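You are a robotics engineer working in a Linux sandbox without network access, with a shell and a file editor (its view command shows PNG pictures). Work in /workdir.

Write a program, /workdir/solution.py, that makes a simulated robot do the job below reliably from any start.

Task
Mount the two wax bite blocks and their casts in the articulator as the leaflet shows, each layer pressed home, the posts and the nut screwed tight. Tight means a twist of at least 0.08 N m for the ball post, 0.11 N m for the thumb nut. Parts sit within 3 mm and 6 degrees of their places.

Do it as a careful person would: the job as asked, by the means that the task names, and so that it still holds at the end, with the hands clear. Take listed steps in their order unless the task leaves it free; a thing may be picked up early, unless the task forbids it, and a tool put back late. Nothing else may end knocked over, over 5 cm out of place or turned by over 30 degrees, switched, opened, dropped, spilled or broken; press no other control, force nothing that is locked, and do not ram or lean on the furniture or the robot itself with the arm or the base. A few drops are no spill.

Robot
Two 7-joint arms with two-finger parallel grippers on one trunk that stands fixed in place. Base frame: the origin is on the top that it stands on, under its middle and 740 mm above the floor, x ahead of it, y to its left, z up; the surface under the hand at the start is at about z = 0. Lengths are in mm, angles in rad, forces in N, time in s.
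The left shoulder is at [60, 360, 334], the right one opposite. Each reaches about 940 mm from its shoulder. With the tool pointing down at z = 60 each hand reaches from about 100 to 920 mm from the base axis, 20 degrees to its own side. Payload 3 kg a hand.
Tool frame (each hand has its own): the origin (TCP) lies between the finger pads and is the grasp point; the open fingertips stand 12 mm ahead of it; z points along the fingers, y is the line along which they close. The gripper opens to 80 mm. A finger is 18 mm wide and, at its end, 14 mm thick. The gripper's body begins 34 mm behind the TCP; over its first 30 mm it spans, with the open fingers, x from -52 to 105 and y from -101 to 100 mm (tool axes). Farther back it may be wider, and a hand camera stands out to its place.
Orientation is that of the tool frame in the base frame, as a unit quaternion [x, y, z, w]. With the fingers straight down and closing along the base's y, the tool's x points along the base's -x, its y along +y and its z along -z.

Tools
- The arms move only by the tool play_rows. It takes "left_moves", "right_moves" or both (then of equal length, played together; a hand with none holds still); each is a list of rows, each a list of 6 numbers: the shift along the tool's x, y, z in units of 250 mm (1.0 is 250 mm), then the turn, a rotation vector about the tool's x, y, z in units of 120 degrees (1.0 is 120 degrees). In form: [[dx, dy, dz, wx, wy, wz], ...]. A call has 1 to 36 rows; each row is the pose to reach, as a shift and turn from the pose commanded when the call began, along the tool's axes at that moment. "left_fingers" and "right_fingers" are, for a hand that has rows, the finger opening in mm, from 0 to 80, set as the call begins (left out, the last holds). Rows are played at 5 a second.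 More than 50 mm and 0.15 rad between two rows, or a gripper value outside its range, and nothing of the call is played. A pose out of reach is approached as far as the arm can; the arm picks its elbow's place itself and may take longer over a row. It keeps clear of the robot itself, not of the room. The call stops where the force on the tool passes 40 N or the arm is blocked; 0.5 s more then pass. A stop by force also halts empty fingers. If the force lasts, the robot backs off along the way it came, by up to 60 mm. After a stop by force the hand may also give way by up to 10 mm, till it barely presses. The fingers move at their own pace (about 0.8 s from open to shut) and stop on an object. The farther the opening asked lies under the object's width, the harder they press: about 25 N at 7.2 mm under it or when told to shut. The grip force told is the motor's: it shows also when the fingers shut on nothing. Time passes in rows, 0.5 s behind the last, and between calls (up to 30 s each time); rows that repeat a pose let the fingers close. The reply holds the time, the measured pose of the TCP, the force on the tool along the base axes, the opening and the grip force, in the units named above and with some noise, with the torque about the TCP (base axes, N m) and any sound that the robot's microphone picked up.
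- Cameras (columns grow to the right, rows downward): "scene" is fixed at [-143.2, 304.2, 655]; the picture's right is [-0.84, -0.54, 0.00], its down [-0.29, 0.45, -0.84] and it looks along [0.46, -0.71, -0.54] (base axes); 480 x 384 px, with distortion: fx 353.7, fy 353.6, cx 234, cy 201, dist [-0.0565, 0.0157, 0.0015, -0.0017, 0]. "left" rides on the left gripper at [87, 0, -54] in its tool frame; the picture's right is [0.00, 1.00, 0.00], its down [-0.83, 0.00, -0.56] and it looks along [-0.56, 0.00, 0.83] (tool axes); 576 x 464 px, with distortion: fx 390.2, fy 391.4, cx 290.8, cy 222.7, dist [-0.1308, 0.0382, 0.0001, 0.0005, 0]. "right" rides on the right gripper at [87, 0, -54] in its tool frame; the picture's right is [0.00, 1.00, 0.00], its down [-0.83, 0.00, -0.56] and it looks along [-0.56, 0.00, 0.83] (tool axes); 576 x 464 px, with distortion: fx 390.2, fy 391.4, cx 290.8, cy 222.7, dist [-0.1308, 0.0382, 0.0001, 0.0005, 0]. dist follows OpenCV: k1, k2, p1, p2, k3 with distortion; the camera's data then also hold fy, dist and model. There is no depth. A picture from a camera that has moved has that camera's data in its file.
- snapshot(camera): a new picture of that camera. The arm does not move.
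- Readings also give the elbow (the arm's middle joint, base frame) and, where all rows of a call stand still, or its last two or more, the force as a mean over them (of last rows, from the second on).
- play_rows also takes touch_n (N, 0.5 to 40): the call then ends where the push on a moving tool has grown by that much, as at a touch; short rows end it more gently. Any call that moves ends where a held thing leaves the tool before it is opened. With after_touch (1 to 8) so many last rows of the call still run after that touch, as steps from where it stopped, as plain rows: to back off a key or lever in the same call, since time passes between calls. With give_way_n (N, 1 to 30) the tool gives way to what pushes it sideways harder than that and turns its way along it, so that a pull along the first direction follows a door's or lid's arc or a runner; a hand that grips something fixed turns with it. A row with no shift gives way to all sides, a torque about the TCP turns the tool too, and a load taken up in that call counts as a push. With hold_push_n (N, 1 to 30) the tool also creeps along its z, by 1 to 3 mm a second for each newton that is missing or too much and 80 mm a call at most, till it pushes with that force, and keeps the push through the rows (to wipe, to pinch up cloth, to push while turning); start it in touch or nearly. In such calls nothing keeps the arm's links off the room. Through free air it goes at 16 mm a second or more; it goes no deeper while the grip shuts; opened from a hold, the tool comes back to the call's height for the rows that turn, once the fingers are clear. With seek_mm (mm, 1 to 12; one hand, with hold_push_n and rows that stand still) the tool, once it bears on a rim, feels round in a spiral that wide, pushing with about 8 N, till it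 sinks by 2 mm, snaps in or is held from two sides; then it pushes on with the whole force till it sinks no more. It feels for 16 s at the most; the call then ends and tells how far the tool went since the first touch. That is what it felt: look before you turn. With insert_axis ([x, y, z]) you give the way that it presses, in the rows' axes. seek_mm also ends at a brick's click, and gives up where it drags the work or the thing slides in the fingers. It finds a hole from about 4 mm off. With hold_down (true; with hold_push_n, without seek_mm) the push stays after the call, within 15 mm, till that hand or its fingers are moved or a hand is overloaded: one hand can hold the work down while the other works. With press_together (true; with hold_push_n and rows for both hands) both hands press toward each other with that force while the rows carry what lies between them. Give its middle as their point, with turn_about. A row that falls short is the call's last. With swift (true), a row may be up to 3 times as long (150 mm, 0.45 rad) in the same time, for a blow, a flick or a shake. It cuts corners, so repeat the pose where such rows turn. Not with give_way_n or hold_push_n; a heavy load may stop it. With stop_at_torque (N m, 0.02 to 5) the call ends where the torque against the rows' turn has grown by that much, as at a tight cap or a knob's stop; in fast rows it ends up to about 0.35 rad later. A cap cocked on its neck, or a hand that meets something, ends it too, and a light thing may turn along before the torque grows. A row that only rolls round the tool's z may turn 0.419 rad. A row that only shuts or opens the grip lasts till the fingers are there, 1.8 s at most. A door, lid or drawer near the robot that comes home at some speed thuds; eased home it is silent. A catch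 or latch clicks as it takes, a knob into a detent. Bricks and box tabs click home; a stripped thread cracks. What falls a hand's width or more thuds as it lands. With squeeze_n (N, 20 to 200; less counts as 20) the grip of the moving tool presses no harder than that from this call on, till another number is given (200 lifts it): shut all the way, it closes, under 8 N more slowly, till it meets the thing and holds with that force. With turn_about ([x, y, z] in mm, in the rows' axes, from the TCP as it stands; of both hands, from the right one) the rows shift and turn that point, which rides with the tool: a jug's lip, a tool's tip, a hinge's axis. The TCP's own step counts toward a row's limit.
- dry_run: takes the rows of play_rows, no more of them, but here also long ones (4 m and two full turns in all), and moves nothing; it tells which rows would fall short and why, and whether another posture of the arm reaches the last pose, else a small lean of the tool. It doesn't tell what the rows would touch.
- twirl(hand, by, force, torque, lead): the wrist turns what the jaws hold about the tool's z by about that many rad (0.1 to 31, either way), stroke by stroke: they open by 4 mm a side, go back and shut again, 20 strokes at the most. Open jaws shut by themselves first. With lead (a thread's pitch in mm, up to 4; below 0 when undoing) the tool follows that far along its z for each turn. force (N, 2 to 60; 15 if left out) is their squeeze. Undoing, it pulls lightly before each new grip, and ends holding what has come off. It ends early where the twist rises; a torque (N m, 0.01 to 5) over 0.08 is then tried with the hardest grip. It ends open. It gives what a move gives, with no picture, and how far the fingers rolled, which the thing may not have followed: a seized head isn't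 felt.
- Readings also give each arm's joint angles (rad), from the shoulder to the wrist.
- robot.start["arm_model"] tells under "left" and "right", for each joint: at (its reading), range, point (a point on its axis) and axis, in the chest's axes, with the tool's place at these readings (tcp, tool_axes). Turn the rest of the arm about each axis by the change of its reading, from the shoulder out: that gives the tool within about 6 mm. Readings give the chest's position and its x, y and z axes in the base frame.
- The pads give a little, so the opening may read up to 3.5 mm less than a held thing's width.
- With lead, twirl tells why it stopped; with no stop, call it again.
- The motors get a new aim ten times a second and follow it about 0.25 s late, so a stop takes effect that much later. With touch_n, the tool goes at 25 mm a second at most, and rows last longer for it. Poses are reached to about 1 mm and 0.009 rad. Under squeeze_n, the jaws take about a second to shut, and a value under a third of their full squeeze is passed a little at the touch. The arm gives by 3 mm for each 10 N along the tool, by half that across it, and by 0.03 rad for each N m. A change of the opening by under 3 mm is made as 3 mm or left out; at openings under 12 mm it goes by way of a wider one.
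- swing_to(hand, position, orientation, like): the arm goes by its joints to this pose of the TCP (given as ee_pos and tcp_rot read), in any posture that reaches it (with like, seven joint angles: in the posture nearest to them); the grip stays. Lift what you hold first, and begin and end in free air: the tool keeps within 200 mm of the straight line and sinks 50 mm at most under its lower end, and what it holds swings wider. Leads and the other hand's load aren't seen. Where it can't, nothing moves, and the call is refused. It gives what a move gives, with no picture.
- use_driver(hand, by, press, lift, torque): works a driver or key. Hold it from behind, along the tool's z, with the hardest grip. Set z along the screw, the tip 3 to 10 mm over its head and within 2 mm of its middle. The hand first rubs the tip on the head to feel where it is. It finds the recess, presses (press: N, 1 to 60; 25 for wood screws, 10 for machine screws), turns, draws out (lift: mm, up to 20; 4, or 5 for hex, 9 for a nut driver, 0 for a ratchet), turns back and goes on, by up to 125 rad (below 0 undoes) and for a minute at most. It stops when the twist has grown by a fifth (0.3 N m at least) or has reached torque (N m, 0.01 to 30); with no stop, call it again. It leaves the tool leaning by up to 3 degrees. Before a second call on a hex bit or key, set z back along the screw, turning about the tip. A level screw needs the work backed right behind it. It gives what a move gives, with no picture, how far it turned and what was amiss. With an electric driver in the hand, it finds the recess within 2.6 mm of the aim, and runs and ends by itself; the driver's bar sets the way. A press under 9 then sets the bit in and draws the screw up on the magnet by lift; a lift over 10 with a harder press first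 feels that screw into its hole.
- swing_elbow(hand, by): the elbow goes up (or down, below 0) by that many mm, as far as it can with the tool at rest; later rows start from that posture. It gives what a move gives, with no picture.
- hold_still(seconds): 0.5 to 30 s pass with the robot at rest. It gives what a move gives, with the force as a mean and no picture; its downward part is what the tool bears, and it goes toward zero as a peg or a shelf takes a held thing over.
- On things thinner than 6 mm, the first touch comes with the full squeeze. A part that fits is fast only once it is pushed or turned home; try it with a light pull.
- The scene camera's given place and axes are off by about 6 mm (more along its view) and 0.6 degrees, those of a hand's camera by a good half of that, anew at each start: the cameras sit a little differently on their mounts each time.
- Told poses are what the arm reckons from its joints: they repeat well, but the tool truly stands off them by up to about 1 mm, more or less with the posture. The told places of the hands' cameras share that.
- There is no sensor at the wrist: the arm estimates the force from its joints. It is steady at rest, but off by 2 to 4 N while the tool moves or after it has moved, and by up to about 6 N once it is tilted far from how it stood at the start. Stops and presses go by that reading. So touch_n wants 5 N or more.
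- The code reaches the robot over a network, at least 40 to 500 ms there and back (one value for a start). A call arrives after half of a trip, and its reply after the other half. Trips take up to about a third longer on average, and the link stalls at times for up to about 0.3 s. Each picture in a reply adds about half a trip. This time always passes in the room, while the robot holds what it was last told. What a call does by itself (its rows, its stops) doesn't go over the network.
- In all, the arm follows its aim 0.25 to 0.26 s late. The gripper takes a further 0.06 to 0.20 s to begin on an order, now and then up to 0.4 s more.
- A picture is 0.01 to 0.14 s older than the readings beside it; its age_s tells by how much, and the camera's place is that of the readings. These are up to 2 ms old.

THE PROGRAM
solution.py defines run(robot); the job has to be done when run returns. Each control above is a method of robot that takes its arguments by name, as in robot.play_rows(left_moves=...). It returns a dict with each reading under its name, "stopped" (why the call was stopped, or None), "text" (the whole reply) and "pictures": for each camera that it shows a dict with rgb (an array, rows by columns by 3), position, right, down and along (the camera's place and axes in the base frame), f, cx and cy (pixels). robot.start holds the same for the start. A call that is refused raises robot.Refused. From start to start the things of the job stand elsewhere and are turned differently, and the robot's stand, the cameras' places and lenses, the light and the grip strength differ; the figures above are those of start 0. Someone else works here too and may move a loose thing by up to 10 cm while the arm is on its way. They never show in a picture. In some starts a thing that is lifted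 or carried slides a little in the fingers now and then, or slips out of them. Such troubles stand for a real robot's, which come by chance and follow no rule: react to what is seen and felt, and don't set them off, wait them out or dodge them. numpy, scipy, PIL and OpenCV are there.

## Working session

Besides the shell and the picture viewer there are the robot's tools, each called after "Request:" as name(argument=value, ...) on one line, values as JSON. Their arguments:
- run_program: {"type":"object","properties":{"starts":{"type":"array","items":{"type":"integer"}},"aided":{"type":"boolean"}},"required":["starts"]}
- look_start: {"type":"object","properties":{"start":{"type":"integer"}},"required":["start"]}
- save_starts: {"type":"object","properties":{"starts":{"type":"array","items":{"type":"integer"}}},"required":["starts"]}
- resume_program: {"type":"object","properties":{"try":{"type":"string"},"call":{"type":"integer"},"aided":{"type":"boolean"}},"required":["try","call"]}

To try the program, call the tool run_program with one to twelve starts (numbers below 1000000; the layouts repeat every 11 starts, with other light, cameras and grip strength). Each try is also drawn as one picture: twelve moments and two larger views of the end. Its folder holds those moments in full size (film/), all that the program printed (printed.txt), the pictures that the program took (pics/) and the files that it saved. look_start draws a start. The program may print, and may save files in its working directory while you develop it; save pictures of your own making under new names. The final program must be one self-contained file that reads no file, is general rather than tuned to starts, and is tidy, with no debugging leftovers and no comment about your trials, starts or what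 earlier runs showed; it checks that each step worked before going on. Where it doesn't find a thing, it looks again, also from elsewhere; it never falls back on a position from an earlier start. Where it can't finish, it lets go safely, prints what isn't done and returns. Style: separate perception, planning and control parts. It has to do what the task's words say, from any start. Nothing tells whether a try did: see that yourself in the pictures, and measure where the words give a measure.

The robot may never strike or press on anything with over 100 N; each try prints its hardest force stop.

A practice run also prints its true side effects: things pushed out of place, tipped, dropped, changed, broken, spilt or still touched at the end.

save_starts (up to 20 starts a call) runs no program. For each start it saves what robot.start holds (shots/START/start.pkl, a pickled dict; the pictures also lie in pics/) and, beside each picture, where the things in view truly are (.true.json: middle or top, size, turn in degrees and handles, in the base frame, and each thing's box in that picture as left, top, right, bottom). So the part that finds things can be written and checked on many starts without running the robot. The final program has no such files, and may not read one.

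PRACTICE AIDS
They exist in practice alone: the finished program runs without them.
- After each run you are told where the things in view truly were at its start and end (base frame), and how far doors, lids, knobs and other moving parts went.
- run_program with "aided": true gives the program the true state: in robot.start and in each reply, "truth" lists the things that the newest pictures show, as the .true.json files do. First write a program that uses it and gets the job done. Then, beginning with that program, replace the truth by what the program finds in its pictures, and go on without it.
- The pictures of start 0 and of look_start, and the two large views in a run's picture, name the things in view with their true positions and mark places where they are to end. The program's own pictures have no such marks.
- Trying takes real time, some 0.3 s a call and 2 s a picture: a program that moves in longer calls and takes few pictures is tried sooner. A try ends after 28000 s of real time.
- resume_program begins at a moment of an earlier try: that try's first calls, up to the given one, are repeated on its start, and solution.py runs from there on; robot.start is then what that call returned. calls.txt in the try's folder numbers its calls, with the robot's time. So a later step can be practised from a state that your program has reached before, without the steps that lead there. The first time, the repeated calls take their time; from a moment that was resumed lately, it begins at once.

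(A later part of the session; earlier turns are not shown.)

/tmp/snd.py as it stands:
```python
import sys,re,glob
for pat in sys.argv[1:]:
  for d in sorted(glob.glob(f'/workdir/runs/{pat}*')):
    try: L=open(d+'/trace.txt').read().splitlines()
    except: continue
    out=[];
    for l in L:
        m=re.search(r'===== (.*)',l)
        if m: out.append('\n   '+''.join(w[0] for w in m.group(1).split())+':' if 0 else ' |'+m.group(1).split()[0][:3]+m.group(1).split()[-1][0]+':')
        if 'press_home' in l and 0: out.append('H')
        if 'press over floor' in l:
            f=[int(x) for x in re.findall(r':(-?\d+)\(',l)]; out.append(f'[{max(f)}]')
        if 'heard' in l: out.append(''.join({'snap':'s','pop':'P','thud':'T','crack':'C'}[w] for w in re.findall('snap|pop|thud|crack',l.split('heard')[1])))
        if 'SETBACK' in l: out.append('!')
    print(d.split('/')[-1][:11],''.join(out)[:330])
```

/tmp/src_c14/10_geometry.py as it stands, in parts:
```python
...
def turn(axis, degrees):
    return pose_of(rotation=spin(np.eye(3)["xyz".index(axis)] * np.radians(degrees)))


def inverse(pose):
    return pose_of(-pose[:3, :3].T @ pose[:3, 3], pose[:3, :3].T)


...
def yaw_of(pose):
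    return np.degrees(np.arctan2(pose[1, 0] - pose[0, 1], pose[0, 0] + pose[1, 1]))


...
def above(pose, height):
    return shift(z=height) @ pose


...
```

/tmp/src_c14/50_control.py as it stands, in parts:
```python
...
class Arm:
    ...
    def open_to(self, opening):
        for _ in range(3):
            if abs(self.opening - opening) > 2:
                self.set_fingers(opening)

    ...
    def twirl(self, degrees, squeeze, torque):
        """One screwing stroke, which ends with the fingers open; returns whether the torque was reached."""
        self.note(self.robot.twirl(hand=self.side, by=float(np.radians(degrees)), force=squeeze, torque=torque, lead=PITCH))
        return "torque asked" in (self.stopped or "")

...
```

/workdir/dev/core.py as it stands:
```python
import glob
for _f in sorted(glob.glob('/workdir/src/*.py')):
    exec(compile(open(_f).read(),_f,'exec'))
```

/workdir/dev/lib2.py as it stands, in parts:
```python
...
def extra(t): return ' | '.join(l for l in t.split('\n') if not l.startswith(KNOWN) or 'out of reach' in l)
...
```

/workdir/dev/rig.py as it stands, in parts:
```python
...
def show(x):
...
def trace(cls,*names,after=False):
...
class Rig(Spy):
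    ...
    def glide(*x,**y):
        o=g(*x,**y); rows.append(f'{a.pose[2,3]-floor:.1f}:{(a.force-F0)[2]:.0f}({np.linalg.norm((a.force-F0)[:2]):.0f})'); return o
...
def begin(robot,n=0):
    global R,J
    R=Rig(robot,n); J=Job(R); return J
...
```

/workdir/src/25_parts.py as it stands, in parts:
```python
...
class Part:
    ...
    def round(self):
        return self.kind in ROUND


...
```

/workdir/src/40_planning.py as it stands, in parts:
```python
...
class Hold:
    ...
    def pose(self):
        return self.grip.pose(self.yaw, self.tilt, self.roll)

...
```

Request:
run_program(starts=[102,103,104,105,106,107,108,109])

```text
start 102: the program ran to its end; ended at 1950 s after 929 calls; force stops 1, the hardest at 49 N; side effects: none; picture: runs/092_start102/film.png
truly, at the start (base frame, mm): articulator base middle [302.0, -163.0, 12.0], turned -96.0 degrees; articulator top arm middle [475.0, -162.0, 9.0], turned 0.0 degrees; incisal pin middle [346.0, -383.0, 69.0], turned -81.0 degrees; white-topped mounting plate middle [158.0, -108.0, 13.0], turned -81.0 degrees; horseshoe master cast middle [320.0, -16.0, 14.0], turned -98.0 degrees; horseshoe bite block middle [461.0, -2.0, 10.0], turned -78.0 degrees; palate bite block middle [212.0, -298.0, 10.0], turned -100.0 degrees; keyed master cast middle [343.0, -299.0, 13.0], turned -88.0 degrees; blue-topped mounting plate middle [477.0, -305.0, 19.0], turned -71.0 degrees; ball post middle [241.0, -399.0, 64.0], turned 99.0 degrees; ball post middle [295.0, -390.0, 64.0], turned 99.0 degrees; incisal table middle [138.0, 9.0, 7.0], turned 115.0 degrees; thumb nut middle [430.0, 64.0, 8.0], turned 90.0 degrees; bite leaflet middle [642.0, -160.0, 133.0], turned -90.0 degrees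; orange towel middle [251.0, -583.0, 18.0], its own corners [[272.0, -569.0, 3.0], [321.0, -685.0, 12.0], [185.0, -613.0, 6.0], [235.0, -440.0, 3.0]], 34% lying open; post holder middle [295.0, -390.0, 17.0], turned -81.0 degrees
truly, at the end (base frame, mm): articulator base middle [302.0, -161.0, 12.0], turned -95.0 degrees; articulator top arm middle [305.0, -161.0, 128.0], turned -95.0 degrees; incisal pin middle [240.0, -155.0, 90.0], turned 116.0 degrees; white-topped mounting plate middle [307.0, -162.0, 26.0], turned -95.0 degrees; horseshoe master cast middle [306.0, -161.0, 47.0], turned -95.0 degrees; horseshoe bite block middle [300.0, -161.0, 64.0], turned -97.0 degrees; palate bite block middle [300.0, -161.0, 85.0], turned -92.0 degrees; keyed master cast middle [306.0, -162.0, 101.0], turned -94.0 degrees; blue-topped mounting plate middle [307.0, -162.0, 127.0], turned -95.0 degrees; ball post middle [375.0, -117.0, 71.0], turned 73.0 degrees; ball post middle [366.0, -217.0, 71.0], turned -147.0 degrees; incisal table middle [239.0, -156.0, 20.0], turned -89.0 degrees; thumb nut middle [307.0, -162.0, 144.0], turned 73.0 degrees
The articulator is assembled.
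1950s 19 snaps 12 pops 0 thuds

start 103: the program ran to its end; ended at 1676 s after 738 calls; force stops 0; side effects: none; picture: runs/092_start103/film.png
truly, at the start (base frame, mm): articulator base middle [277.0, -470.0, 12.0], turned -87.0 degrees; articulator top arm middle [458.0, -461.0, 9.0], turned 0.0 degrees; incisal pin middle [285.0, -694.0, 69.0], turned -97.0 degrees; white-topped mounting plate middle [204.0, -323.0, 13.0], turned -98.0 degrees; horseshoe master cast middle [324.0, -325.0, 14.0], turned -96.0 degrees; horseshoe bite block middle [434.0, -307.0, 10.0], turned -80.0 degrees; palate bite block middle [193.0, -594.0, 10.0], turned -81.0 degrees; keyed master cast middle [312.0, -594.0, 13.0], turned -80.0 degrees; blue-topped mounting plate middle [396.0, -637.0, 19.0], turned -93.0 degrees; ball post middle [179.0, -682.0, 64.0], turned 83.0 degrees; ball post middle [233.0, -688.0, 64.0], turned 83.0 degrees; incisal table middle [258.0, -246.0, 7.0], turned 82.0 degrees; thumb nut middle [311.0, -250.0, 8.0], turned 95.0 degrees; flask lid middle [490.0, -30.0, 6.0], turned -90.0 degrees; flasking leaflet middle [642.0, 145.0, 133.0], turned -90.0 degrees; clamp spring middle [491.0, 90.0, 21.0], turned -90.0 degrees
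truly, at the end (base frame, mm): articulator base middle [395.0, -469.0, 12.0], turned -93.0 degrees; articulator top arm middle [438.0, -367.0, 9.0], turned -91.0 degrees; incisal pin middle [285.0, -694.0, 69.0], turned -97.0 degrees; white-topped mounting plate middle [400.0, -469.0, 26.0], turned -92.0 degrees; horseshoe master cast middle [398.0, -469.0, 47.0], turned -93.0 degrees; horseshoe bite block middle [352.0, -717.0, 31.0], turned 170.0 degrees; palate bite block middle [368.0, -704.0, 32.0], turned 156.0 degrees; keyed master cast middle [384.0, -698.0, 34.0], turned 165.0 degrees; blue-topped mounting plate middle [405.0, -683.0, 36.0], turned 165.0 degrees; ball post middle [461.0, -522.0, 71.0], turned -164.0 degrees; ball post middle [466.0, -422.0, 71.0], turned -117.0 degrees; incisal table middle [332.0, -466.0, 20.0], turned -107.0 degrees; thumb nut middle [311.0, -250.0, 8.0], turned 95.0 degrees
Trying again: the horseshoe bite block is not where it was.
Trying again: the articulator is not where it was.
Trying again: the incisal table touched something on its way.
Trying again: the articulator is not where it was.
Trying again: the right arm was stopped on its way.
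Trying again: there is no room to take the top arm and put it on.
Trying again: there is no room to take the top arm and put it on.
Trying again: there is no room to take the top arm and put it on.
Trying again: there is no room to take the top arm and put it on.
Trying again: there is no room to take the top arm and put it on.
Trying again: there is no room to take the top arm and put it on.
Stopped: there is no room to take the top arm and put it on. Not done: top arm, thumb nut, incisal pin.
1676s 7 snaps 1 pops 1 thuds

start 104: the program ran to its end; ended at 1753 s after 717 calls; force stops 0; side effects: none; picture: runs/092_start104/film.png
truly, at the start (base frame, mm): articulator base middle [303.0, -149.0, 12.0], turned -89.0 degrees; articulator top arm middle [475.0, -162.0, 9.0], turned 0.0 degrees; incisal pin middle [372.0, -380.0, 69.0], turned -92.0 degrees; white-topped mounting plate middle [158.0, -69.0, 13.0], turned -94.0 degrees; horseshoe master cast middle [329.0, -21.0, 14.0], turned -93.0 degrees; horseshoe bite block middle [475.0, -29.0, 10.0], turned -77.0 degrees; palate bite block middle [164.0, -193.0, 10.0], turned -66.0 degrees; keyed master cast middle [314.0, -291.0, 13.0], turned -85.0 degrees; blue-topped mounting plate middle [464.0, -320.0, 19.0], turned -90.0 degrees; ball post middle [265.0, -376.0, 64.0], turned 88.0 degrees; ball post middle [320.0, -378.0, 64.0], turned 88.0 degrees; incisal table middle [373.0, 49.0, 7.0], turned 89.0 degrees; thumb nut middle [322.0, 63.0, 8.0], turned 86.0 degrees; bite leaflet middle [642.0, -160.0, 133.0], turned -90.0 degrees; post holder middle [320.0, -378.0, 17.0], turned -92.0 degrees; orange towel middle [251.0, -583.0, 18.0], its own corners [[272.0, -569.0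, 3.0], [321.0, -685.0, 12.0], [185.0, -613.0, 6.0], [235.0, -440.0, 3.0]], 34% lying open
truly, at the end (base frame, mm): articulator base middle [302.0, -147.0, 12.0], turned -89.0 degrees; articulator top arm middle [305.0, -146.0, 128.0], turned -90.0 degrees; incisal pin middle [240.0, -147.0, 90.0], turned 122.0 degrees; white-topped mounting plate middle [307.0, -147.0, 26.0], turned -89.0 degrees; horseshoe master cast middle [306.0, -147.0, 47.0], turned -89.0 degrees; horseshoe bite block middle [301.0, -147.0, 64.0], turned -90.0 degrees; palate bite block middle [300.0, -146.0, 85.0], turned -91.0 degrees; keyed master cast middle [306.0, -146.0, 100.0], turned -91.0 degrees; blue-topped mounting plate middle [307.0, -146.0, 127.0], turned -91.0 degrees; ball post middle [372.0, -196.0, 71.0], turned -101.0 degrees; ball post middle [370.0, -96.0, 71.0], turned -34.0 degrees; incisal table middle [239.0, -148.0, 20.0], turned -41.0 degrees; thumb nut middle [307.0, -146.0, 144.0], turned 126.0 degrees
The articulator is assembled.
1753s 11 snaps 4 pops 0 thuds

start 105: the program ran to its end; ended at 1934 s after 757 calls; force stops 0; side effects: none; picture: runs/092_start105/film.png
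truly, at the start (base frame, mm): articulator base middle [287.0, -165.0, 12.0], turned -91.0 degrees; articulator top arm middle [475.0, -162.0, 9.0], turned 0.0 degrees; incisal pin middle [479.0, -397.0, 69.0], turned -95.0 degrees; white-topped mounting plate middle [144.0, -146.0, 13.0], turned -76.0 degrees; horseshoe master cast middle [328.0, -17.0, 14.0], turned -96.0 degrees; horseshoe bite block middle [450.0, 2.0, 10.0], turned -74.0 degrees; palate bite block middle [222.0, -287.0, 10.0], turned -81.0 degrees; keyed master cast middle [334.0, -287.0, 13.0], turned -82.0 degrees; blue-topped mounting plate middle [414.0, -305.0, 19.0], turned -91.0 degrees; ball post middle [373.0, -387.0, 64.0], turned 85.0 degrees; ball post middle [428.0, -392.0, 64.0], turned 85.0 degrees; incisal table middle [217.0, 56.0, 7.0], turned 104.0 degrees; thumb nut middle [227.0, -4.0, 8.0], turned 102.0 degrees; bite leaflet middle [642.0, -160.0, 133.0], turned -90.0 degrees; post holder middle [428.0, -392.0, 17.0], turned -95.0 degrees; orange towel middle [251.0, -583.0, 18.0], its own corners [[272.0, -569.0, 3.0], [321.0, -685.0, 12.0], [185.0, -613.0, 6.0], [235.0, -440.0, 3.0]], 34% lying open
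truly, at the end (base frame, mm): articulator base middle [288.0, -164.0, 12.0], turned -91.0 degrees; articulator top arm middle [291.0, -164.0, 128.0], turned -91.0 degrees; incisal pin middle [225.0, -163.0, 90.0], turned 79.0 degrees; white-topped mounting plate middle [293.0, -164.0, 26.0], turned -91.0 degrees; horseshoe master cast middle [292.0, -164.0, 47.0], turned -91.0 degrees; horseshoe bite block middle [286.0, -164.0, 64.0], turned -91.0 degrees; palate bite block middle [287.0, -164.0, 85.0], turned -92.0 degrees; keyed master cast middle [292.0, -164.0, 101.0], turned -91.0 degrees; blue-topped mounting plate middle [293.0, -164.0, 127.0], turned -91.0 degrees; ball post middle [356.0, -215.0, 71.0], turned -90.0 degrees; ball post middle [358.0, -115.0, 71.0], turned -34.0 degrees; incisal table middle [225.0, -163.0, 20.0], turned -8.0 degrees; thumb nut middle [293.0, -164.0, 144.0], turned 96.0 degrees
The articulator is assembled.
1934s 17 snaps 10 pops 0 thuds

start 106: the program ran to its end; ended at 1648 s after 666 calls; force stops 0; side effects: none; picture: runs/092_start106/film.png
truly, at the start (base frame, mm): articulator base middle [272.0, -153.0, 12.0], turned -88.0 degrees; articulator top arm middle [475.0, -162.0, 9.0], turned 0.0 degrees; incisal pin middle [344.0, -370.0, 69.0], turned -87.0 degrees; white-topped mounting plate middle [178.0, -25.0, 13.0], turned -72.0 degrees; horseshoe master cast middle [329.0, -7.0, 14.0], turned -96.0 degrees; horseshoe bite block middle [417.0, -26.0, 10.0], turned -107.0 degrees; palate bite block middle [127.0, -206.0, 10.0], turned -66.0 degrees; keyed master cast middle [334.0, -283.0, 13.0], turned -86.0 degrees; blue-topped mounting plate middle [424.0, -332.0, 19.0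], turned -103.0 degrees; ball post middle [237.0, -375.0, 64.0], turned 93.0 degrees; ball post middle [292.0, -372.0, 64.0], turned 93.0 degrees; incisal table middle [175.0, 51.0, 7.0], turned 79.0 degrees; thumb nut middle [418.0, 82.0, 8.0], turned 111.0 degrees; bite leaflet middle [647.0, -173.0, 133.0], turned -90.0 degrees; post holder middle [292.0, -372.0, 17.0], turned -87.0 degrees; knock-out disc middle [435.0, 130.0, 4.0], turned -90.0 degrees
truly, at the end (base frame, mm): articulator base middle [275.0, -151.0, 12.0], turned -90.0 degrees; articulator top arm middle [278.0, -151.0, 128.0], turned -89.0 degrees; incisal pin middle [211.0, -151.0, 90.0], turned -147.0 degrees; white-topped mounting plate middle [280.0, -151.0, 26.0], turned -90.0 degrees; horseshoe master cast middle [279.0, -151.0, 47.0], turned -89.0 degrees; horseshoe bite block middle [273.0, -151.0, 64.0], turned -91.0 degrees; palate bite block middle [274.0, -151.0, 85.0], turned -90.0 degrees; keyed master cast middle [279.0, -151.0, 101.0], turned -90.0 degrees; blue-topped mounting plate middle [280.0, -151.0, 127.0], turned -89.0 degrees; ball post middle [343.0, -101.0, 71.0], turned 169.0 degrees; ball post middle [344.0, -201.0, 71.0], turned -156.0 degrees; incisal table middle [212.0, -152.0, 20.0], turned -11.0 degrees; thumb nut middle [280.0, -151.0, 144.0], turned 146.0 degrees
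Trying again: the incisal pin did not land on its seat.
The articulator is assembled.
1647s 9 snaps 2 pops 0 thuds

start 107: the program ran to its end; ended at 2215 s after 907 calls; force stops 0; side effects: none; picture: runs/092_start107/film.png
truly, at the start (base frame, mm): articulator base middle [277.0, -462.0, 12.0], turned -96.0 degrees; articulator top arm middle [465.0, -457.0, 9.0], turned 2.0 degrees; incisal pin middle [405.0, -675.0, 69.0], turned -78.0 degrees; white-topped mounting plate middle [200.0, -319.0, 13.0], turned -84.0 degrees; horseshoe master cast middle [330.0, -335.0, 14.0], turned -89.0 degrees; horseshoe bite block middle [462.0, -306.0, 10.0], turned -108.0 degrees; palate bite block middle [184.0, -604.0, 10.0], turned -113.0 degrees; keyed master cast middle [324.0, -592.0, 13.0], turned -90.0 degrees; blue-topped mounting plate middle [420.0, -595.0, 19.0], turned -94.0 degrees; ball post middle [301.0, -697.0, 64.0], turned 102.0 degrees; ball post middle [354.0, -685.0, 64.0], turned 102.0 degrees; incisal table middle [167.0, -223.0, 7.0], turned 79.0 degrees; thumb nut middle [315.0, -249.0, 8.0], turned 79.0 degrees; flask lid middle [490.0, -30.0, 6.0], turned -90.0 degrees; flasking leaflet middle [642.0, 145.0, 133.0], turned -90.0 degrees; clamp spring middle [491.0, 90.0, 21.0], turned -90.0 degrees
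truly, at the end (base frame, mm): articulator base middle [393.0, -474.0, 12.0], turned -89.0 degrees; articulator top arm middle [396.0, -475.0, 128.0], turned -88.0 degrees; incisal pin middle [330.0, -477.0, 90.0], turned -69.0 degrees; white-topped mounting plate middle [398.0, -474.0, 26.0], turned -88.0 degrees; horseshoe master cast middle [397.0, -474.0, 47.0], turned -88.0 degrees; horseshoe bite block middle [391.0, -474.0, 64.0], turned -86.0 degrees; palate bite block middle [392.0, -474.0, 85.0], turned -88.0 degrees; keyed master cast middle [397.0, -474.0, 101.0], turned -89.0 degrees; blue-topped mounting plate middle [398.0, -474.0, 127.0], turned -89.0 degrees; ball post middle [463.0, -523.0, 71.0], turned -162.0 degrees; ball post middle [461.0, -423.0, 71.0], turned -93.0 degrees; incisal table middle [330.0, -476.0, 20.0], turned 105.0 degrees; thumb nut middle [398.0, -474.0, 144.0], turned 73.0 degrees
Trying again: the hand did not get down to the white-topped plate.
Trying again: the horseshoe cast was held back as it was lifted.
Trying again: the palate bite block did not land on its seat.
Trying again: the left arm cannot get there.
The articulator is assembled.
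2214s 13 snaps 6 pops 0 thuds

start 108: the program ran to its end; ended at 1756 s after 751 calls; force stops 0; side effects: none; picture: runs/092_start108/film.png
truly, at the start (base frame, mm): articulator base middle [288.0, -158.0, 12.0], turned -96.0 degrees; articulator top arm middle [461.0, -161.0, 9.0], turned -1.0 degrees; incisal pin middle [394.0, -392.0, 69.0], turned -94.0 degrees; white-topped mounting plate middle [165.0, -31.0, 13.0], turned -88.0 degrees; horseshoe master cast middle [326.0, -19.0, 14.0], turned -93.0 degrees; horseshoe bite block middle [441.0, 6.0, 10.0], turned -59.0 degrees; palate bite block middle [143.0, -226.0, 10.0], turned -85.0 degrees; keyed master cast middle [333.0, -304.0, 13.0], turned -98.0 degrees; blue-topped mounting plate middle [455.0, -296.0, 19.0], turned -99.0 degrees; ball post middle [288.0, -384.0, 64.0], turned 86.0 degrees; ball post middle [343.0, -388.0, 64.0], turned 86.0 degrees; incisal table middle [242.0, 55.0, 7.0], turned 76.0 degrees; thumb nut middle [306.0, 60.0, 8.0], turned 82.0 degrees; bite leaflet middle [646.0, -118.0, 133.0], turned -90.0 degrees; post holder middle [343.0, -388.0, 17.0], turned -94.0 degrees; orange towel middle [251.0, -583.0, 18.0], its own corners [[272.0, -569.0, 3.0], [321.0, -685.0, 12.0], [185.0, -613.0, 6.0], [235.0, -440.0, 3.0]], 34% lying open
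truly, at the end (base frame, mm): articulator base middle [289.0, -158.0, 12.0], turned -96.0 degrees; articulator top arm middle [291.0, -159.0, 128.0], turned -96.0 degrees; incisal pin middle [226.0, -151.0, 90.0], turned 86.0 degrees; white-topped mounting plate middle [294.0, -159.0, 26.0], turned -96.0 degrees; horseshoe master cast middle [293.0, -159.0, 47.0], turned -96.0 degrees; horseshoe bite block middle [287.0, -158.0, 64.0], turned -99.0 degrees; keyed master cast middle [293.0, -158.0, 100.0], turned -97.0 degrees; blue-topped mounting plate middle [294.0, -158.0, 127.0], turned -97.0 degrees; ball post middle [352.0, -215.0, 71.0], turned -88.0 degrees; ball post middle [363.0, -116.0, 71.0], turned -39.0 degrees; incisal table middle [226.0, -152.0, 20.0], turned -18.0 degrees; thumb nut middle [294.0, -158.0, 144.0], turned 144.0 degrees
Trying again: the palate bite block is not down on its seat.
The articulator is assembled.
1755s 12 snaps 5 pops 0 thuds

start 109: the program ran to its end; ended at 2051 s after 927 calls; force stops 0; side effects: none; picture: runs/092_start109/film.png
truly, at the start (base frame, mm): articulator base middle [285.0, -170.0, 12.0], turned -95.0 degrees; articulator top arm middle [475.0, -162.0, 9.0], turned 0.0 degrees; incisal pin middle [322.0, -382.0, 69.0], turned -93.0 degrees; white-topped mounting plate middle [161.0, -34.0, 13.0], turned -113.0 degrees; horseshoe master cast middle [328.0, -23.0, 14.0], turned -102.0 degrees; horseshoe bite block middle [452.0, -3.0, 10.0], turned -55.0 degrees; palate bite block middle [121.0, -184.0, 10.0], turned -102.0 degrees; keyed master cast middle [314.0, -301.0, 13.0], turned -87.0 degrees; blue-topped mounting plate middle [451.0, -325.0, 19.0], turned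 -113.0 degrees; ball post middle [216.0, -376.0, 64.0], turned 87.0 degrees; ball post middle [271.0, -379.0, 64.0], turned 87.0 degrees; incisal table middle [249.0, -38.0, 7.0], turned 57.0 degrees; thumb nut middle [327.0, 58.0, 8.0], turned 81.0 degrees; bite leaflet middle [648.0, -152.0, 133.0], turned -90.0 degrees; post holder middle [271.0, -379.0, 17.0], turned -93.0 degrees; orange towel middle [251.0, -583.0, 18.0], its own corners [[272.0, -569.0, 3.0], [321.0, -685.0, 12.0], [185.0, -613.0, 6.0], [235.0, -440.0, 3.0]], 34% lying open
truly, at the end (base frame, mm): articulator base middle [286.0, -169.0, 12.0], turned -96.0 degrees; articulator top arm middle [289.0, -170.0, 128.0], turned -95.0 degrees; incisal pin middle [224.0, -163.0, 90.0], turned 87.0 degrees; white-topped mounting plate middle [291.0, -170.0, 26.0], turned -95.0 degrees; horseshoe master cast middle [290.0, -170.0, 47.0], turned -96.0 degrees; horseshoe bite block middle [285.0, -169.0, 64.0], turned -98.0 degrees; palate bite block middle [285.0, -169.0, 85.0], turned -95.0 degrees; keyed master cast middle [290.0, -170.0, 101.0], turned -98.0 degrees; blue-topped mounting plate middle [291.0, -170.0, 127.0], turned -97.0 degrees; ball post middle [350.0, -226.0, 71.0], turned -5.0 degrees; ball post middle [359.0, -126.0, 71.0], turned -49.0 degrees; incisal table middle [223.0, -163.0, 20.0], turned 172.0 degrees; thumb nut middle [291.0, -170.0, 144.0], turned 14.0 degrees
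Trying again: the incisal table is not where it was.
Trying again: the incisal pin did not land on its seat.
The articulator is assembled.
2051s 19 snaps 12 pops 0 thuds
```

```bash
cd /workdir; python /tmp/snd.py 092; grep -n "=====\|SETBACK\|heard\|TRUE" runs/092_start103/trace.txt | cut -c1-230 | head -70
```

```text
092_start10  |whip:s[19] |horc:s[13] |horb:s[2] |palb:s[2] |keyc:[0]s[3] |blup:[2]s[12] |firp:[8] |secp:[8][5][8] |inct:s[15] |topa:[0][8] |thun:[6]PsPsP[16][15][19][15][21][16][26][19]PP[22]sss[15] |incp:[0]P[5]s[15]PPPsPP[16]sssPss[16]
092_start10 [6] |whip:s[15] |horc:s[14] |horb:! |horb:s[2] |palb:s[5] |keyc:[0]s[0] |blup:[1]s[14] |firp:[6] |secp:[5]P |inct:![8] |inct:![10] |inct:!s[17]! |inct: |topa:T!! |topa:! |topa:! |topa:! |topa:! |topa:! |topa:! |topa:!
092_start10  |whip:s[15] |horc:s[12] |horb:s[0] |palb:s[1] |keyc:[0]s[0] |blup:[0]s[21] |firp:[6] |secp:[9][5] |inct:s[20] |topa:[0][9] |thun:[6]PsPsPs[14] |incp:[2]P[5]s[8]
092_start10  |whip:s[19] |horc:[5]s[18] |horb:s[2] |palb:!s[2] |keyc:[0]s[2] |blup:[0]s[16] |firp:[5] |secp:[6][6] |inct:!s[16] |topa:[1][6] |thun:PsPPPPssPss[11]sPPs[17][16][18]PPsss[3] |incp:[1][5]
092_start10  |whip:s[15] |horc:s[12] |horb:s[1] |palb:s[1] |keyc:[0]s[3] |blup:[0]s[18]P |firp:[5] |secp:[8] |inct:s[15] |topa:[1][8] |thun:[7][6]P[16]ss |incp:[1][6]! |incp:
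092_start10 [8] |whip:! |whip:[6]s[10] |horc:!! |horc:s[12] |horb:s[1] |palb:sP[6]! |palb:s[3] |keyc:[0]s[1] |blup:[-1]s[11] |firp:[8] |secp:[6] |inct:!![8] |inct:s[20] |topa:[0][8] |thun:[5][7]PsPsPPP[16]sss |incp:[0][5]
092_start10  |whip:s[18] |horc:s[12] |horb:s[2] |palb:[11][13]! |palb:s[2] |keyc:[1]s[3] |blup:[0]s[14] |firp:[5] |secp:[5][6] |inct:![31]s[17] |topa:[0][9] |thun:Ps[5]PsPs[14]Ps[4] |incp:[1]P[8]s[5]
092_start10  |whip:s[14] |horc:s[13] |horb:s[2] |palb:[15]s[7] |keyc:[1]s[3] |blup:[0]s[14] |firp:[7] |secp:[8][6] |inct:! |inct:s[21] |topa:[2][7] |thun:[7][7][6][6][6]PsPPsP[15]sPsP[18]sP[19]sP[15]sPPsss[23]PPss[15] |incp:[1][5]! |incp:
17:[62 121s] ===== white-topped plate
26:[87 166s]    ! heard: snap
33:[91 173s] TRUE  loose 0
34:[91 173s] ===== horseshoe cast
55:[114 208s]    ! heard: snap
62:[118 214s] TRUE  loose 0
63:[118 214s] ===== horseshoe bite block
67:[123 223s] SETBACK the horseshoe bite block is not where it was
70:[139 247s] ===== horseshoe bite block
91:[165 300s]    ! heard: snap
98:[169 306s] TRUE  loose 0
99:[169 306s] ===== palate bite block
120:[198 354s]    ! heard: snap
127:[202 360s] TRUE  loose 0
128:[202 360s] ===== keyed cast
147:[240 415s]    ! heard: snap
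152:[243 420s] TRUE  loose 0
153:[243 420s] ===== blue-topped plate
172:[283 479s]    ! heard: snap
178:[286 484s] TRUE  loose 0
179:[286 484s] ===== first ball post
209:[361 720s] TRUE  loose 0
210:[361 720s] ===== second ball post
236:[399 797s]    ! heard: pop | fingers rolled: 0.0 | strokes: 1 | stopped: it has come off its thread and is still held
241:[477 1173s] TRUE  loose 1
242:[477 1173s] ===== incisal table
251:[494 1212s] SETBACK the articulator is not where it was
257:[525 1260s] ===== incisal table
265:[540 1304s] SETBACK the incisal table touched something on its way
271:[571 1351s] ===== incisal table
278:[583 1386s] SETBACK the left arm cannot get there
289:[608 1424s]    ! heard: snap
293:[612 1430s] SETBACK the articulator is not where it was
296:[628 1455s] ===== incisal table
298:[628 1455s] TRUE  loose 1
299:[628 1455s] ===== top arm
304:[638 1484s]    ! heard: thud | stopped (right hand): the held thing left the tool; the commanded pose is now the measured one
305:[638 1484s] SETBACK the right arm was stopped on its way
307:[638 1484s] SETBACK the top arm slipped out of the fingers
309:[653 1505s] ===== top arm
311:[653 1505s] SETBACK there is no room to take the top arm and put it on
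314:[667 1531s] ===== top arm
316:[667 1531s] SETBACK there is no room to take the top arm and put it on
319:[681 1559s] ===== top arm
321:[681 1559s] SETBACK there is no room to take the top arm and put it on
324:[695 1586s] ===== top arm
326:[695 1586s] SETBACK there is no room to take the top arm and put it on
329:[709 1612s] ===== top arm
331:[709 1612s] SETBACK there is no room to take the top arm and put it on
334:[723 1638s] ===== top arm
336:[723 1638s] SETBACK there is no room to take the top arm and put it on
339:[737 1665s] ===== top arm
341:[737 1665s] SETBACK there is no room to take the top arm and put it on
```

View /workdir/runs/092_start103/film.png

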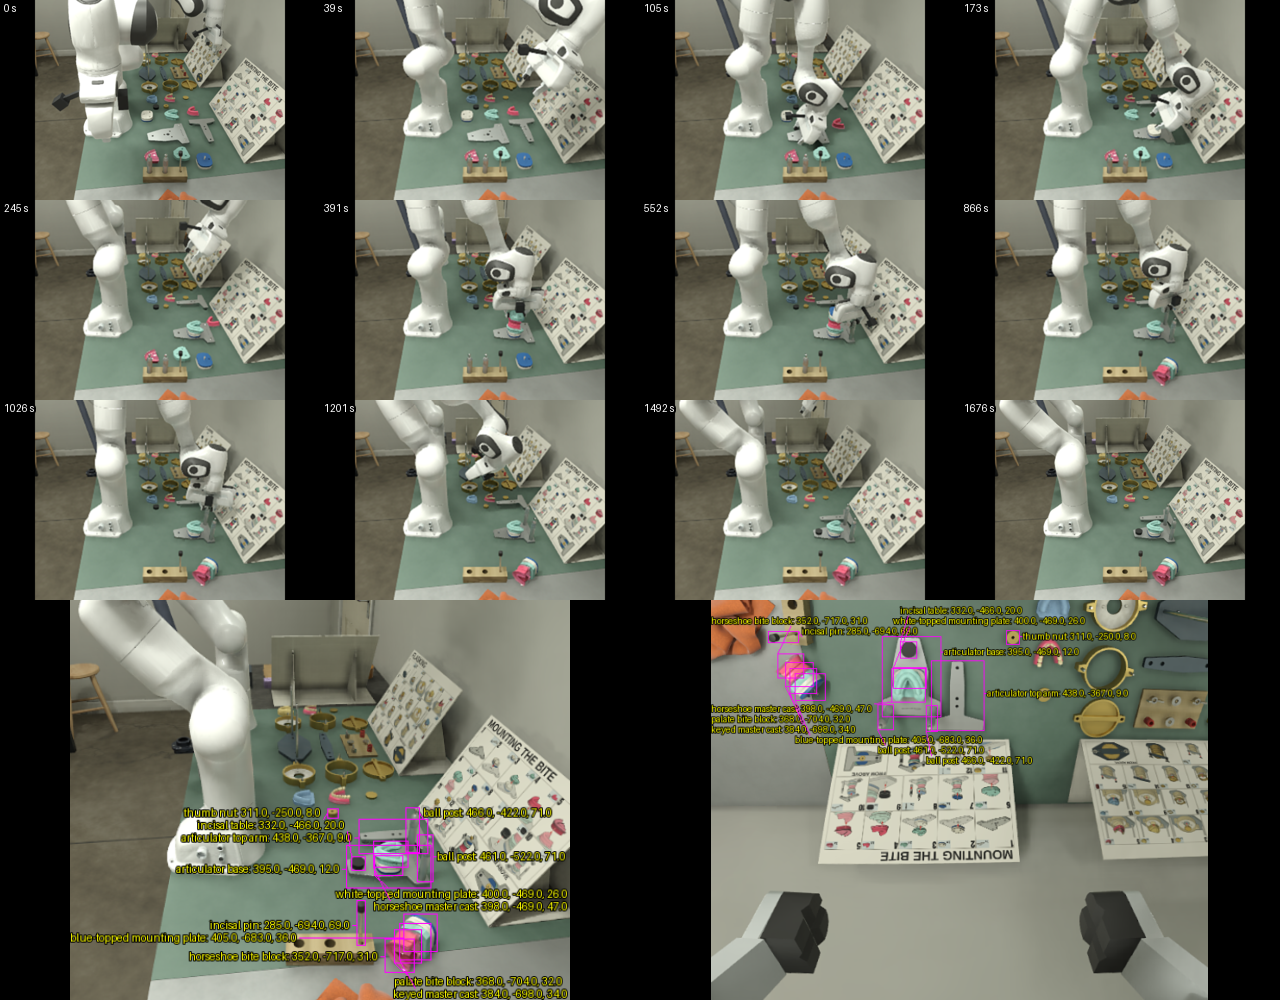

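```bash
cd /workdir; sed -n '179,256p;299,312p' runs/092_start103/trace.txt | cut -c1-210; sed -n '392,404p' runs/092_start103/calls.txt | cut -c1-260
```

```text
[286 484s] ===== first ball post
[286 484s] towards_mounting first ball post . -> <first ball post 0.4 r w18 y330 t-14 r0 > r w18 y250 t-14 r0 @[ 460.9 -522.8   13.   -93.3    0. ]>
[286 484s] take first ball post r w18 y330 t-14 r0
[291 499s]      fit locate s=0.90 n=358 d=[ 1.3  0.7  0.9 -0.1  0.   0.1]
[291 499s]      fit locate s=0.86 n=155 d=[-0.4  0.4  0.6  0.1  0.   0. ]
[294 505s]    grasp w=17.4 f=26.1
[299 516s] put_on r w18 y250 t-14 r0
[300 516s]      fit measure_held s=0.66 n=199 d=[ 2.5  0.7 -0.8  0.8 -1.1  0. ]
[300 516s]      fit measure_held s=0.65 n=222 d=[ 2.4  0.6  0.5  0.8 -0.9 -0. ]
[300 516s]      fit measure_held s=0.72 n=245 d=[ 1.3  0.5  1.1  0.7  0.8 -0. ]
[300 516s]      fit measure_held s=0.85 n=249 d=[ 1.7  0.5 -0.9  0.8 -0.5 -0. ]
[300 516s]      fit measure_held s=0.84 n=244 d=[ 0.6  0.6 -4.7  0.8 -0.4 -0. ]
[300 516s]      fit measure_held s=0.62 n=235 d=[ 1.1  0.5  0.   0.8 -0.4  0. ]
[300 516s]      fit measure_held s=0.60 n=234 d=[ 1.1  0.5 -2.5  0.8 -1.1  0. ]
[302 518s]      fit measure_held s=0.86 n=249 d=[ 0.1  0.   0.  -0.  -0.1 -0. ]
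[302 518s]      fit locate_articulator s=0.75 n=1062 d=[ 0.1 -0.6  0.3  0.   0.   0.1]
[312 530s]    press over floor 11.7:0(0) 9.7:0(1) 8.7:0(1) 7.4:-0(1) 6.0:-1(0) 5.9:3(3) 5.9:6(4)
[313 531s] lower [ 459.3 -522.   118.1  166.5  166.6] -> 2.94
[316 536s]      fit locate_articulator s=0.77 n=1244 d=[-0.3 -0.2  0.2  0.   0.   0. ]
[316 536s]      fit locate s=0.82 n=184 d=[ 0.3 -0.8  0.5  0.1 -0.2  0. ]
[316 536s] inspect first ball post [  0.3   0.4   3.5 -80.3   0.1]
[316 536s] tighten first ball post
[316 536s] turning first ball post . -> (r w18 y260 t0 r0, 60)
[321 541s]      fit locate_articulator s=0.77 n=1178 d=[-0.   0.2  0.2  0.   0.  -0.1]
[321 541s]      fit locate s=0.85 n=167 d=[ 0.   0.3 -0.1  0.   0.   0. ]
[321 541s] inspect first ball post [-0.   0.1  3.   0.1  0.1]
[358 715s]    ! fingers rolled: 0.908 | strokes: 2 | stopped: the twist at the wrist rose to the torque asked for
[361 720s]      fit locate_articulator s=0.76 n=1168 d=[-0.6  0.2  0.   0.   0.   0.3]
[361 720s]      fit locate s=0.81 n=173 d=[-0.8  0.5 -2.8 -0.1  0.1  0. ]
[361 720s] inspect first ball post [ 0.1  0.2  0.3 -0.2  0.1]
[361 720s] TRUE  loose 0
[361 720s] ===== second ball post
[361 720s] towards_mounting second ball post . -> <second ball post 0.5 r w18 y120 t10 r0 > r w18 y100 t10 r0 @[ 465.9 -421.7   13.2  -92.9    0. ]>
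[361 720s] take second ball post r w18 y120 t10 r0
[366 738s]      fit locate s=0.90 n=318 d=[-0.7 -0.1 -0.5 -0.  -0.   0. ]
[366 738s]      fit locate s=0.86 n=123 d=[ 0. -0.  0.  0. -0. -0.]
[369 744s]    grasp w=17.4 f=26.3
[374 756s] put_on r w18 y100 t10 r0
[375 756s]      fit measure_held s=0.74 n=176 d=[ 0.7  0.6 -0.7 -0.1 -0.5 -0. ]
[377 758s]      fit measure_held s=0.69 n=176 d=[-0.   0.   0.   0.  -0.1  0. ]
[377 758s]      fit measure_held s=0.70 n=176 d=[ 0.5 -0.  -3.8  0.  -0.   0. ]
[377 758s]      fit measure_held s=0.48 n=193 d=[-0.  -0.2 -1.4 -0.  -1.4  0. ]
[377 758s]      fit measure_held s=0.44 n=198 d=[-0.4  0.  -0.   0.1 -1.1  0. ]
[377 758s]      fit measure_held s=0.44 n=204 d=[-0.7 -0.3 -0.3 -0.2 -0.3  0. ]
[377 758s]      fit measure_held s=0.46 n=196 d=[-0.6 -0.3  0.2 -0.2 -1.  -0. ]
[377 758s]      fit measure_held s=0.43 n=189 d=[-0.3 -0.3 -0.7 -0.2 -1.5  0. ]
[377 758s]      fit locate_articulator s=0.72 n=818 d=[-0.1  0.1  0.5  0.  -0.  -0. ]
[387 770s]    press over floor 12.1:0(1) 10.8:-0(1) 9.8:0(1) 8.5:0(1) 7.2:0(1) 6.2:1(1) 6.2:5(4)
[388 772s] lower [ 466.7 -421.6  105.8   11.3  169.3] -> 3.24
[391 776s]      fit locate_articulator s=0.75 n=740 d=[-0.2  0.3  0.6  0.  -0.   0.3]
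[391 776s]      fit locate s=0.68 n=152 d=[-1.1  0.1 -1.4 -0.4 -0.2 -0. ]
[391 776s] inspect second ball post [  0.4  -0.2   2.6 -19.9   0.1]
[391 776s] tighten second ball post
[391 776s] turning second ball post . -> (r w18 y10 t0 r0, 30)
[396 783s]      fit locate_articulator s=0.75 n=1595 d=[ 0.2  0.5  0.5  0.  -0.   0.1]
[396 783s]      fit locate s=0.79 n=173 d=[ 0.3  0.2  0.4  0.1 -0.1  0. ]
[396 783s] inspect second ball post [ 0.2 -0.2  3.1 -0.1  0.1]
[399 797s]    ! heard: pop | fingers rolled: 0.0 | strokes: 1 | stopped: it has come off its thread and is still held
[474 1169s]    ! fingers rolled: 0.227 | strokes: 2 | stopped: the twist at the wrist rose to the torque asked for
[477 1173s]      fit locate_articulator s=0.50 n=1534 d=[-0.1 -0.1  0.2  0.   0.   0.1]
[477 1173s]      fit locate s=0.83 n=174 d=[-0.6  0.2 -3.6  0.1  0.2  0. ]
[477 1173s] inspect second ball post [-0.1  0.2 -0.2 -0.2  0.2]
[477 1173s] TRUE  loose 1
[477 1173s] ===== incisal table
[477 1173s] towards_mounting incisal table . -> <incisal table 3.2 r w32 y310 t47 r0 > r w32 y330 t47 r0 @[ 332.3 -465.3   13.4  -92.4    0. ]>
[477 1173s] take incisal table r w32 y310 t47 r0
[483 1188s]      fit locate s=0.69 n=107 d=[-0.   1.   0.2  0.  -0.   0. ]
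[486 1195s]    grasp w=30.3 f=26.1
[491 1210s] put_on r w32 y330 t47 r0
[492 1210s]      fit measure_held s=0.96 n=135 d=[-0.5 -0.2 -0.2 -0.2 -0.8 -0.1]
[494 1212s]      fit measure_held s=0.95 n=132 d=[ 0.  -0.   0.   0.  -0.2 -0. ]
[494 1212s]      fit locate_articulator s=0.35 n=1665 d=[-0.4  0.1  0.1  0.   0.   0. ]
[494 1212s] SETBACK the articulator is not where it was
[494 1212s] come_clear
[495 1214s] set_down [ 258.8 -244.9    0.3    0.     0. ] r w32 y310 t47 r0
[500 1222s]      fit measure_held s=0.85 n=131 d=[ 0.1 -0.  -0.  -0.  -0.  -0.3]
[506 1232s]    press over floor 7.0:-0(0) 6.2:0(0) 4.6:0(1) 4.2:3(1) 4.1:8(2)
[510 1240s] survey (white-topped plate, horseshoe cast, horseshoe bite block, palate bite block, keyed cast, blue-topped plate, first ball post, second ball post)
[628 1455s] ===== top arm
[628 1455s] towards_mounting top arm . -> <top arm 0.0 r w32 y90 t0 r0 > r w32 y90 t0 r0 @[ 400.5 -467.9  119.3  -92.4    0. ]>
[628 1455s] take top arm r w32 y90 t0 r0
[632 1470s]      fit locate s=0.95 n=517 d=[-0.3 -0.2 -0.   0.2 -0.  -0.1]
[635 1476s]    grasp w=31.8 f=26.6
[638 1484s]    ! heard: thud | stopped (right hand): the held thing left the tool; the commanded pose is now the measured one
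[638 1484s] SETBACK the right arm was stopped on its way
[638 1484s] come_clear
[638 1484s] SETBACK the top arm slipped out of the fingers
[638 1484s] survey (white-topped plate, horseshoe cast, horseshoe bite block, palate bite block, keyed cast, blue-topped plate, first ball post, second ball post, incisal table)
[653 1505s] ===== top arm
[653 1505s] towards_mounting top arm . -> <top arm inf - > - @None>
[653 1505s] SETBACK there is no room to take the top arm and put it on
[653 1505s] come_clear
392 778.6 s play_rows
393 781.4 s swing_to
394 782.8 s play_rows
395 782.9 s dry_run
396 783.0 s snapshot
397 786.4 s play_rows
398 787.5 s play_rows
399 797.3 s twirl
400 798.9 s play_rows
401 801.0 s play_rows
402 813.4 s twirl
403 814.8 s play_rows
404 826.3 s twirl
```

```bash
cd /workdir; cat > /tmp/tw.py <<'E'
import sys,re,glob; sys.path.insert(0,'/workdir/dev')
import numpy as np,pickle,os
for d in sorted(glob.glob('runs/0[6-9]*')):
    if not os.path.exists(d+'/trace.txt') or not os.path.exists(d+'/calls.txt'): continue
    C=[l.split() for l in open(d+'/calls.txt') if l[0].isdigit()]; T={int(c[0]):(float(c[1]),c[3]) for c in C}
    L=open(d+'/trace.txt').read().splitlines(); o=[]
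    for l in L:
        m=re.match(r'\[(\d+) .*turning (\w+).*\((\w) w\d+ y(\d+) t0 r0, (\d+)\)',l)
        if m:
            n=int(m.group(1)); tw=[k for k in range(n,n+22) if k in T and T[k][1]=='twirl'][:3]
            if tw: o.append(f"{m.group(2)[0]}:{m.group(3)}{m.group(4)}/{m.group(5)} {np.median([T[k][0]-T[k-1][0] for k in tw]):.0f}s")
    if o: print(d[5:],' '.join(o))
E
python /tmp/tw.py | tail -42; grep -l "come off" runs/*/trace.txt
```

```text
066_start57 t:l110/80 8s
067_start57 t:l110/80 5s
072_start57 t:l110/80 8s t:l110/80 14s
073_start61 f:l280/80 7s s:l350/60 7s
073_start62 f:l280/80 8s s:l350/60 7s t:l110/80 8s
073_start63 f:r250/60 7s s:r10/30 6s t:r60/80 8s
073_start64 f:l270/60 6s s:l350/60 6s
073_start65 f:l280/80 8s s:l350/60 7s
092_start102 f:l270/60 6s s:l350/60 7s t:l80/80 8s t:l80/80 13s
092_start103 f:r260/60 7s s:r10/30 12s
092_start104 f:l280/80 8s s:l350/60 7s t:l110/80 8s t:l110/80 14s t:l110/80 14s t:l110/80 14s
092_start105 f:l280/80 8s s:l350/60 7s t:l110/80 8s t:l110/80 13s
092_start106 f:l280/80 8s s:l350/60 7s t:l100/80 8s t:l100/80 13s
092_start107 f:r250/60 7s s:r10/30 6s t:r250/80 7s t:r250/80 13s
092_start108 f:l280/80 8s s:l350/60 7s t:l120/80 8s
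092_start109 f:l280/80 8s s:l350/60 6s t:l330/80 5s t:l330/80 16s t:l330/80 15s t:l330/80 15s
runs/034_start44/trace.txt
runs/034_start46/trace.txt
runs/034_start49/trace.txt
runs/036_start46/trace.txt
runs/037_start46/trace.txt
runs/043_start53/trace.txt
runs/043_start54/trace.txt
runs/043_start55/trace.txt
runs/043_start57/trace.txt
runs/066_start57/trace.txt
runs/067_start57/trace.txt
runs/068_start57/trace.txt
runs/072_start57/trace.txt
runs/073_start62/trace.txt
runs/073_start63/trace.txt
runs/092_start102/trace.txt
runs/092_start103/trace.txt
runs/092_start104/trace.txt
runs/092_start107/trace.txt
runs/092_start108/trace.txt
runs/092_start109/trace.txt
```

```bash
cd /workdir; cat > solution.py <<'E'
import sys; sys.path.insert(0,'/workdir/dev')
from rig import *
np.set_printoptions(precision=2,suppress=True,linewidth=220)
def run(robot):
    j=begin(robot); a=j.arms['right']; print(a.chain.limits.tolist()); print('at',a.joints,show(a.pose))
    a.glide(above(a.pose,60)); T=a.pose.copy()
    for back,by in((0,30),(10,30),(20,30),(30,30),(45,30),(60,30),(20,60),(45,60),(60,60),(60,80),(80,80)):
        a.open_to(36); a.glide(T@turn('z',-back),rest=2); q=a.joints.copy(); t=rig_now(); P=a.pose.copy()
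        a.twirl(by,20,0.125)
        print(back,by,'j7',q[6].round(2),'->',a.joints[6].round(2),'turned',round(yaw_of(inverse(P)@a.pose)),f'{rig_now()-t:.1f}s',extra(a.robot.last['text'])[:150])
def rig_now():
    import rig; return rig.R.now
E
```

```text
(no output)
```

Request:
resume_program(try="092_start103", call=398)

```text
start 103: the program ran to its end; ended at 857 s after 33 calls; force stops 0; side effects: none; picture: runs/093_start103/film.png
truly, at the start (base frame, mm): articulator base middle [277.0, -470.0, 12.0], turned -87.0 degrees; articulator top arm middle [458.0, -461.0, 9.0], turned 0.0 degrees; incisal pin middle [285.0, -694.0, 69.0], turned -97.0 degrees; white-topped mounting plate middle [204.0, -323.0, 13.0], turned -98.0 degrees; horseshoe master cast middle [324.0, -325.0, 14.0], turned -96.0 degrees; horseshoe bite block middle [434.0, -307.0, 10.0], turned -80.0 degrees; palate bite block middle [193.0, -594.0, 10.0], turned -81.0 degrees; keyed master cast middle [312.0, -594.0, 13.0], turned -80.0 degrees; blue-topped mounting plate middle [396.0, -637.0, 19.0], turned -93.0 degrees; ball post middle [179.0, -682.0, 64.0], turned 83.0 degrees; ball post middle [233.0, -688.0, 64.0], turned 83.0 degrees; incisal table middle [258.0, -246.0, 7.0], turned 82.0 degrees; thumb nut middle [311.0, -250.0, 8.0], turned 95.0 degrees; flask lid middle [490.0, -30.0, 6.0], turned -90.0 degrees; flasking leaflet middle [642.0, 145.0, 133.0], turned -90.0 degrees; clamp spring middle [491.0, 90.0, 21.0], turned -90.0 degrees
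truly, at the end (base frame, mm): articulator base middle [394.0, -469.0, 12.0], turned -93.0 degrees; articulator top arm middle [448.0, -230.0, 9.0], turned -90.0 degrees; incisal pin middle [285.0, -694.0, 69.0], turned -97.0 degrees; white-topped mounting plate middle [399.0, -469.0, 26.0], turned -92.0 degrees; horseshoe master cast middle [398.0, -469.0, 47.0], turned -93.0 degrees; horseshoe bite block middle [393.0, -469.0, 64.0], turned -92.0 degrees; palate bite block middle [393.0, -469.0, 85.0], turned -95.0 degrees; keyed master cast middle [398.0, -469.0, 101.0], turned -93.0 degrees; blue-topped mounting plate middle [399.0, -469.0, 127.0], turned -93.0 degrees; ball post middle [461.0, -523.0, 71.0], turned -164.0 degrees; ball post middle [465.0, -423.0, 74.0], turned -112.0 degrees; incisal table middle [258.0, -246.0, 7.0], turned 82.0 degrees; thumb nut middle [311.0, -250.0, 8.0], turned 95.0 degrees; bite leaflet middle [645.0, -452.0, 133.0], turned -89.0 degrees; knock-out disc middle [435.0, -170.0, 4.0], turned -90.0 degrees; waxed lower denture middle [341.0, -170.0, 11.0], turned -84.0 degrees
[[-2.86234, 2.86234], [-1.72788, 1.72788], [-2.86234, 2.86234], [0.10472, 3.03687], [-2.86234, 2.86234], [-0.57596, 3.12414], [-3.64774, 2.07694]]
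at [-0.19  0.08  0.04  2.69 -0.02  0.37  1.3 ] [ 466.7  -421.4   107.1   180.    179.89]
0 30 j7 1.28 -> 1.28 turned 0 3.0s fingers rolled: 0.0 | strokes: 0 | stopped: the jaws are shut, and hold nothing
10 30 j7 1.11 -> 1.11 turned 0 3.3s fingers rolled: 0.0 | strokes: 0 | stopped: the jaws are shut, and hold nothing
20 30 j7 0.94 -> 0.94 turned 0 3.0s fingers rolled: 0.0 | strokes: 0 | stopped: the jaws are shut, and hold nothing
30 30 j7 0.76 -> 0.76 turned 0 3.0s fingers rolled: 0.0 | strokes: 0 | stopped: the jaws are shut, and hold nothing
45 30 j7 0.51 -> 0.51 turned 0 3.0s fingers rolled: 0.0 | strokes: 0 | stopped: the jaws are shut, and hold nothing
60 30 j7 0.25 -> 0.25 turned 0 2.9s fingers rolled: 0.0 | strokes: 0 | stopped: the jaws are shut, and hold nothing
20 60 j7 0.93 -> 0.93 turned 0 3.0s fingers rolled: 0.0 | strokes: 0 | stopped: the jaws are shut, and hold nothing
45 60 j7 0.51 -> 0.51 turned 0 3.0s fingers rolled: 0.0 | strokes: 0 | stopped: the jaws are shut, and hold nothing
60 60 j7 0.25 -> 0.25 turned 0 3.0s fingers rolled: 0.0 | strokes: 0 | stopped: the jaws are shut, and hold nothing
60 80 j7 0.24 -> 0.24 turned 0 2.9s fingers rolled: 0.0 | strokes: 0 | stopped: the jaws are shut, and hold nothing
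80 80 j7 -0.1 -> -0.1 turned 0 3.0s fingers rolled: 0.0 | strokes: 0 | stopped: the jaws are shut, and hold nothing
```

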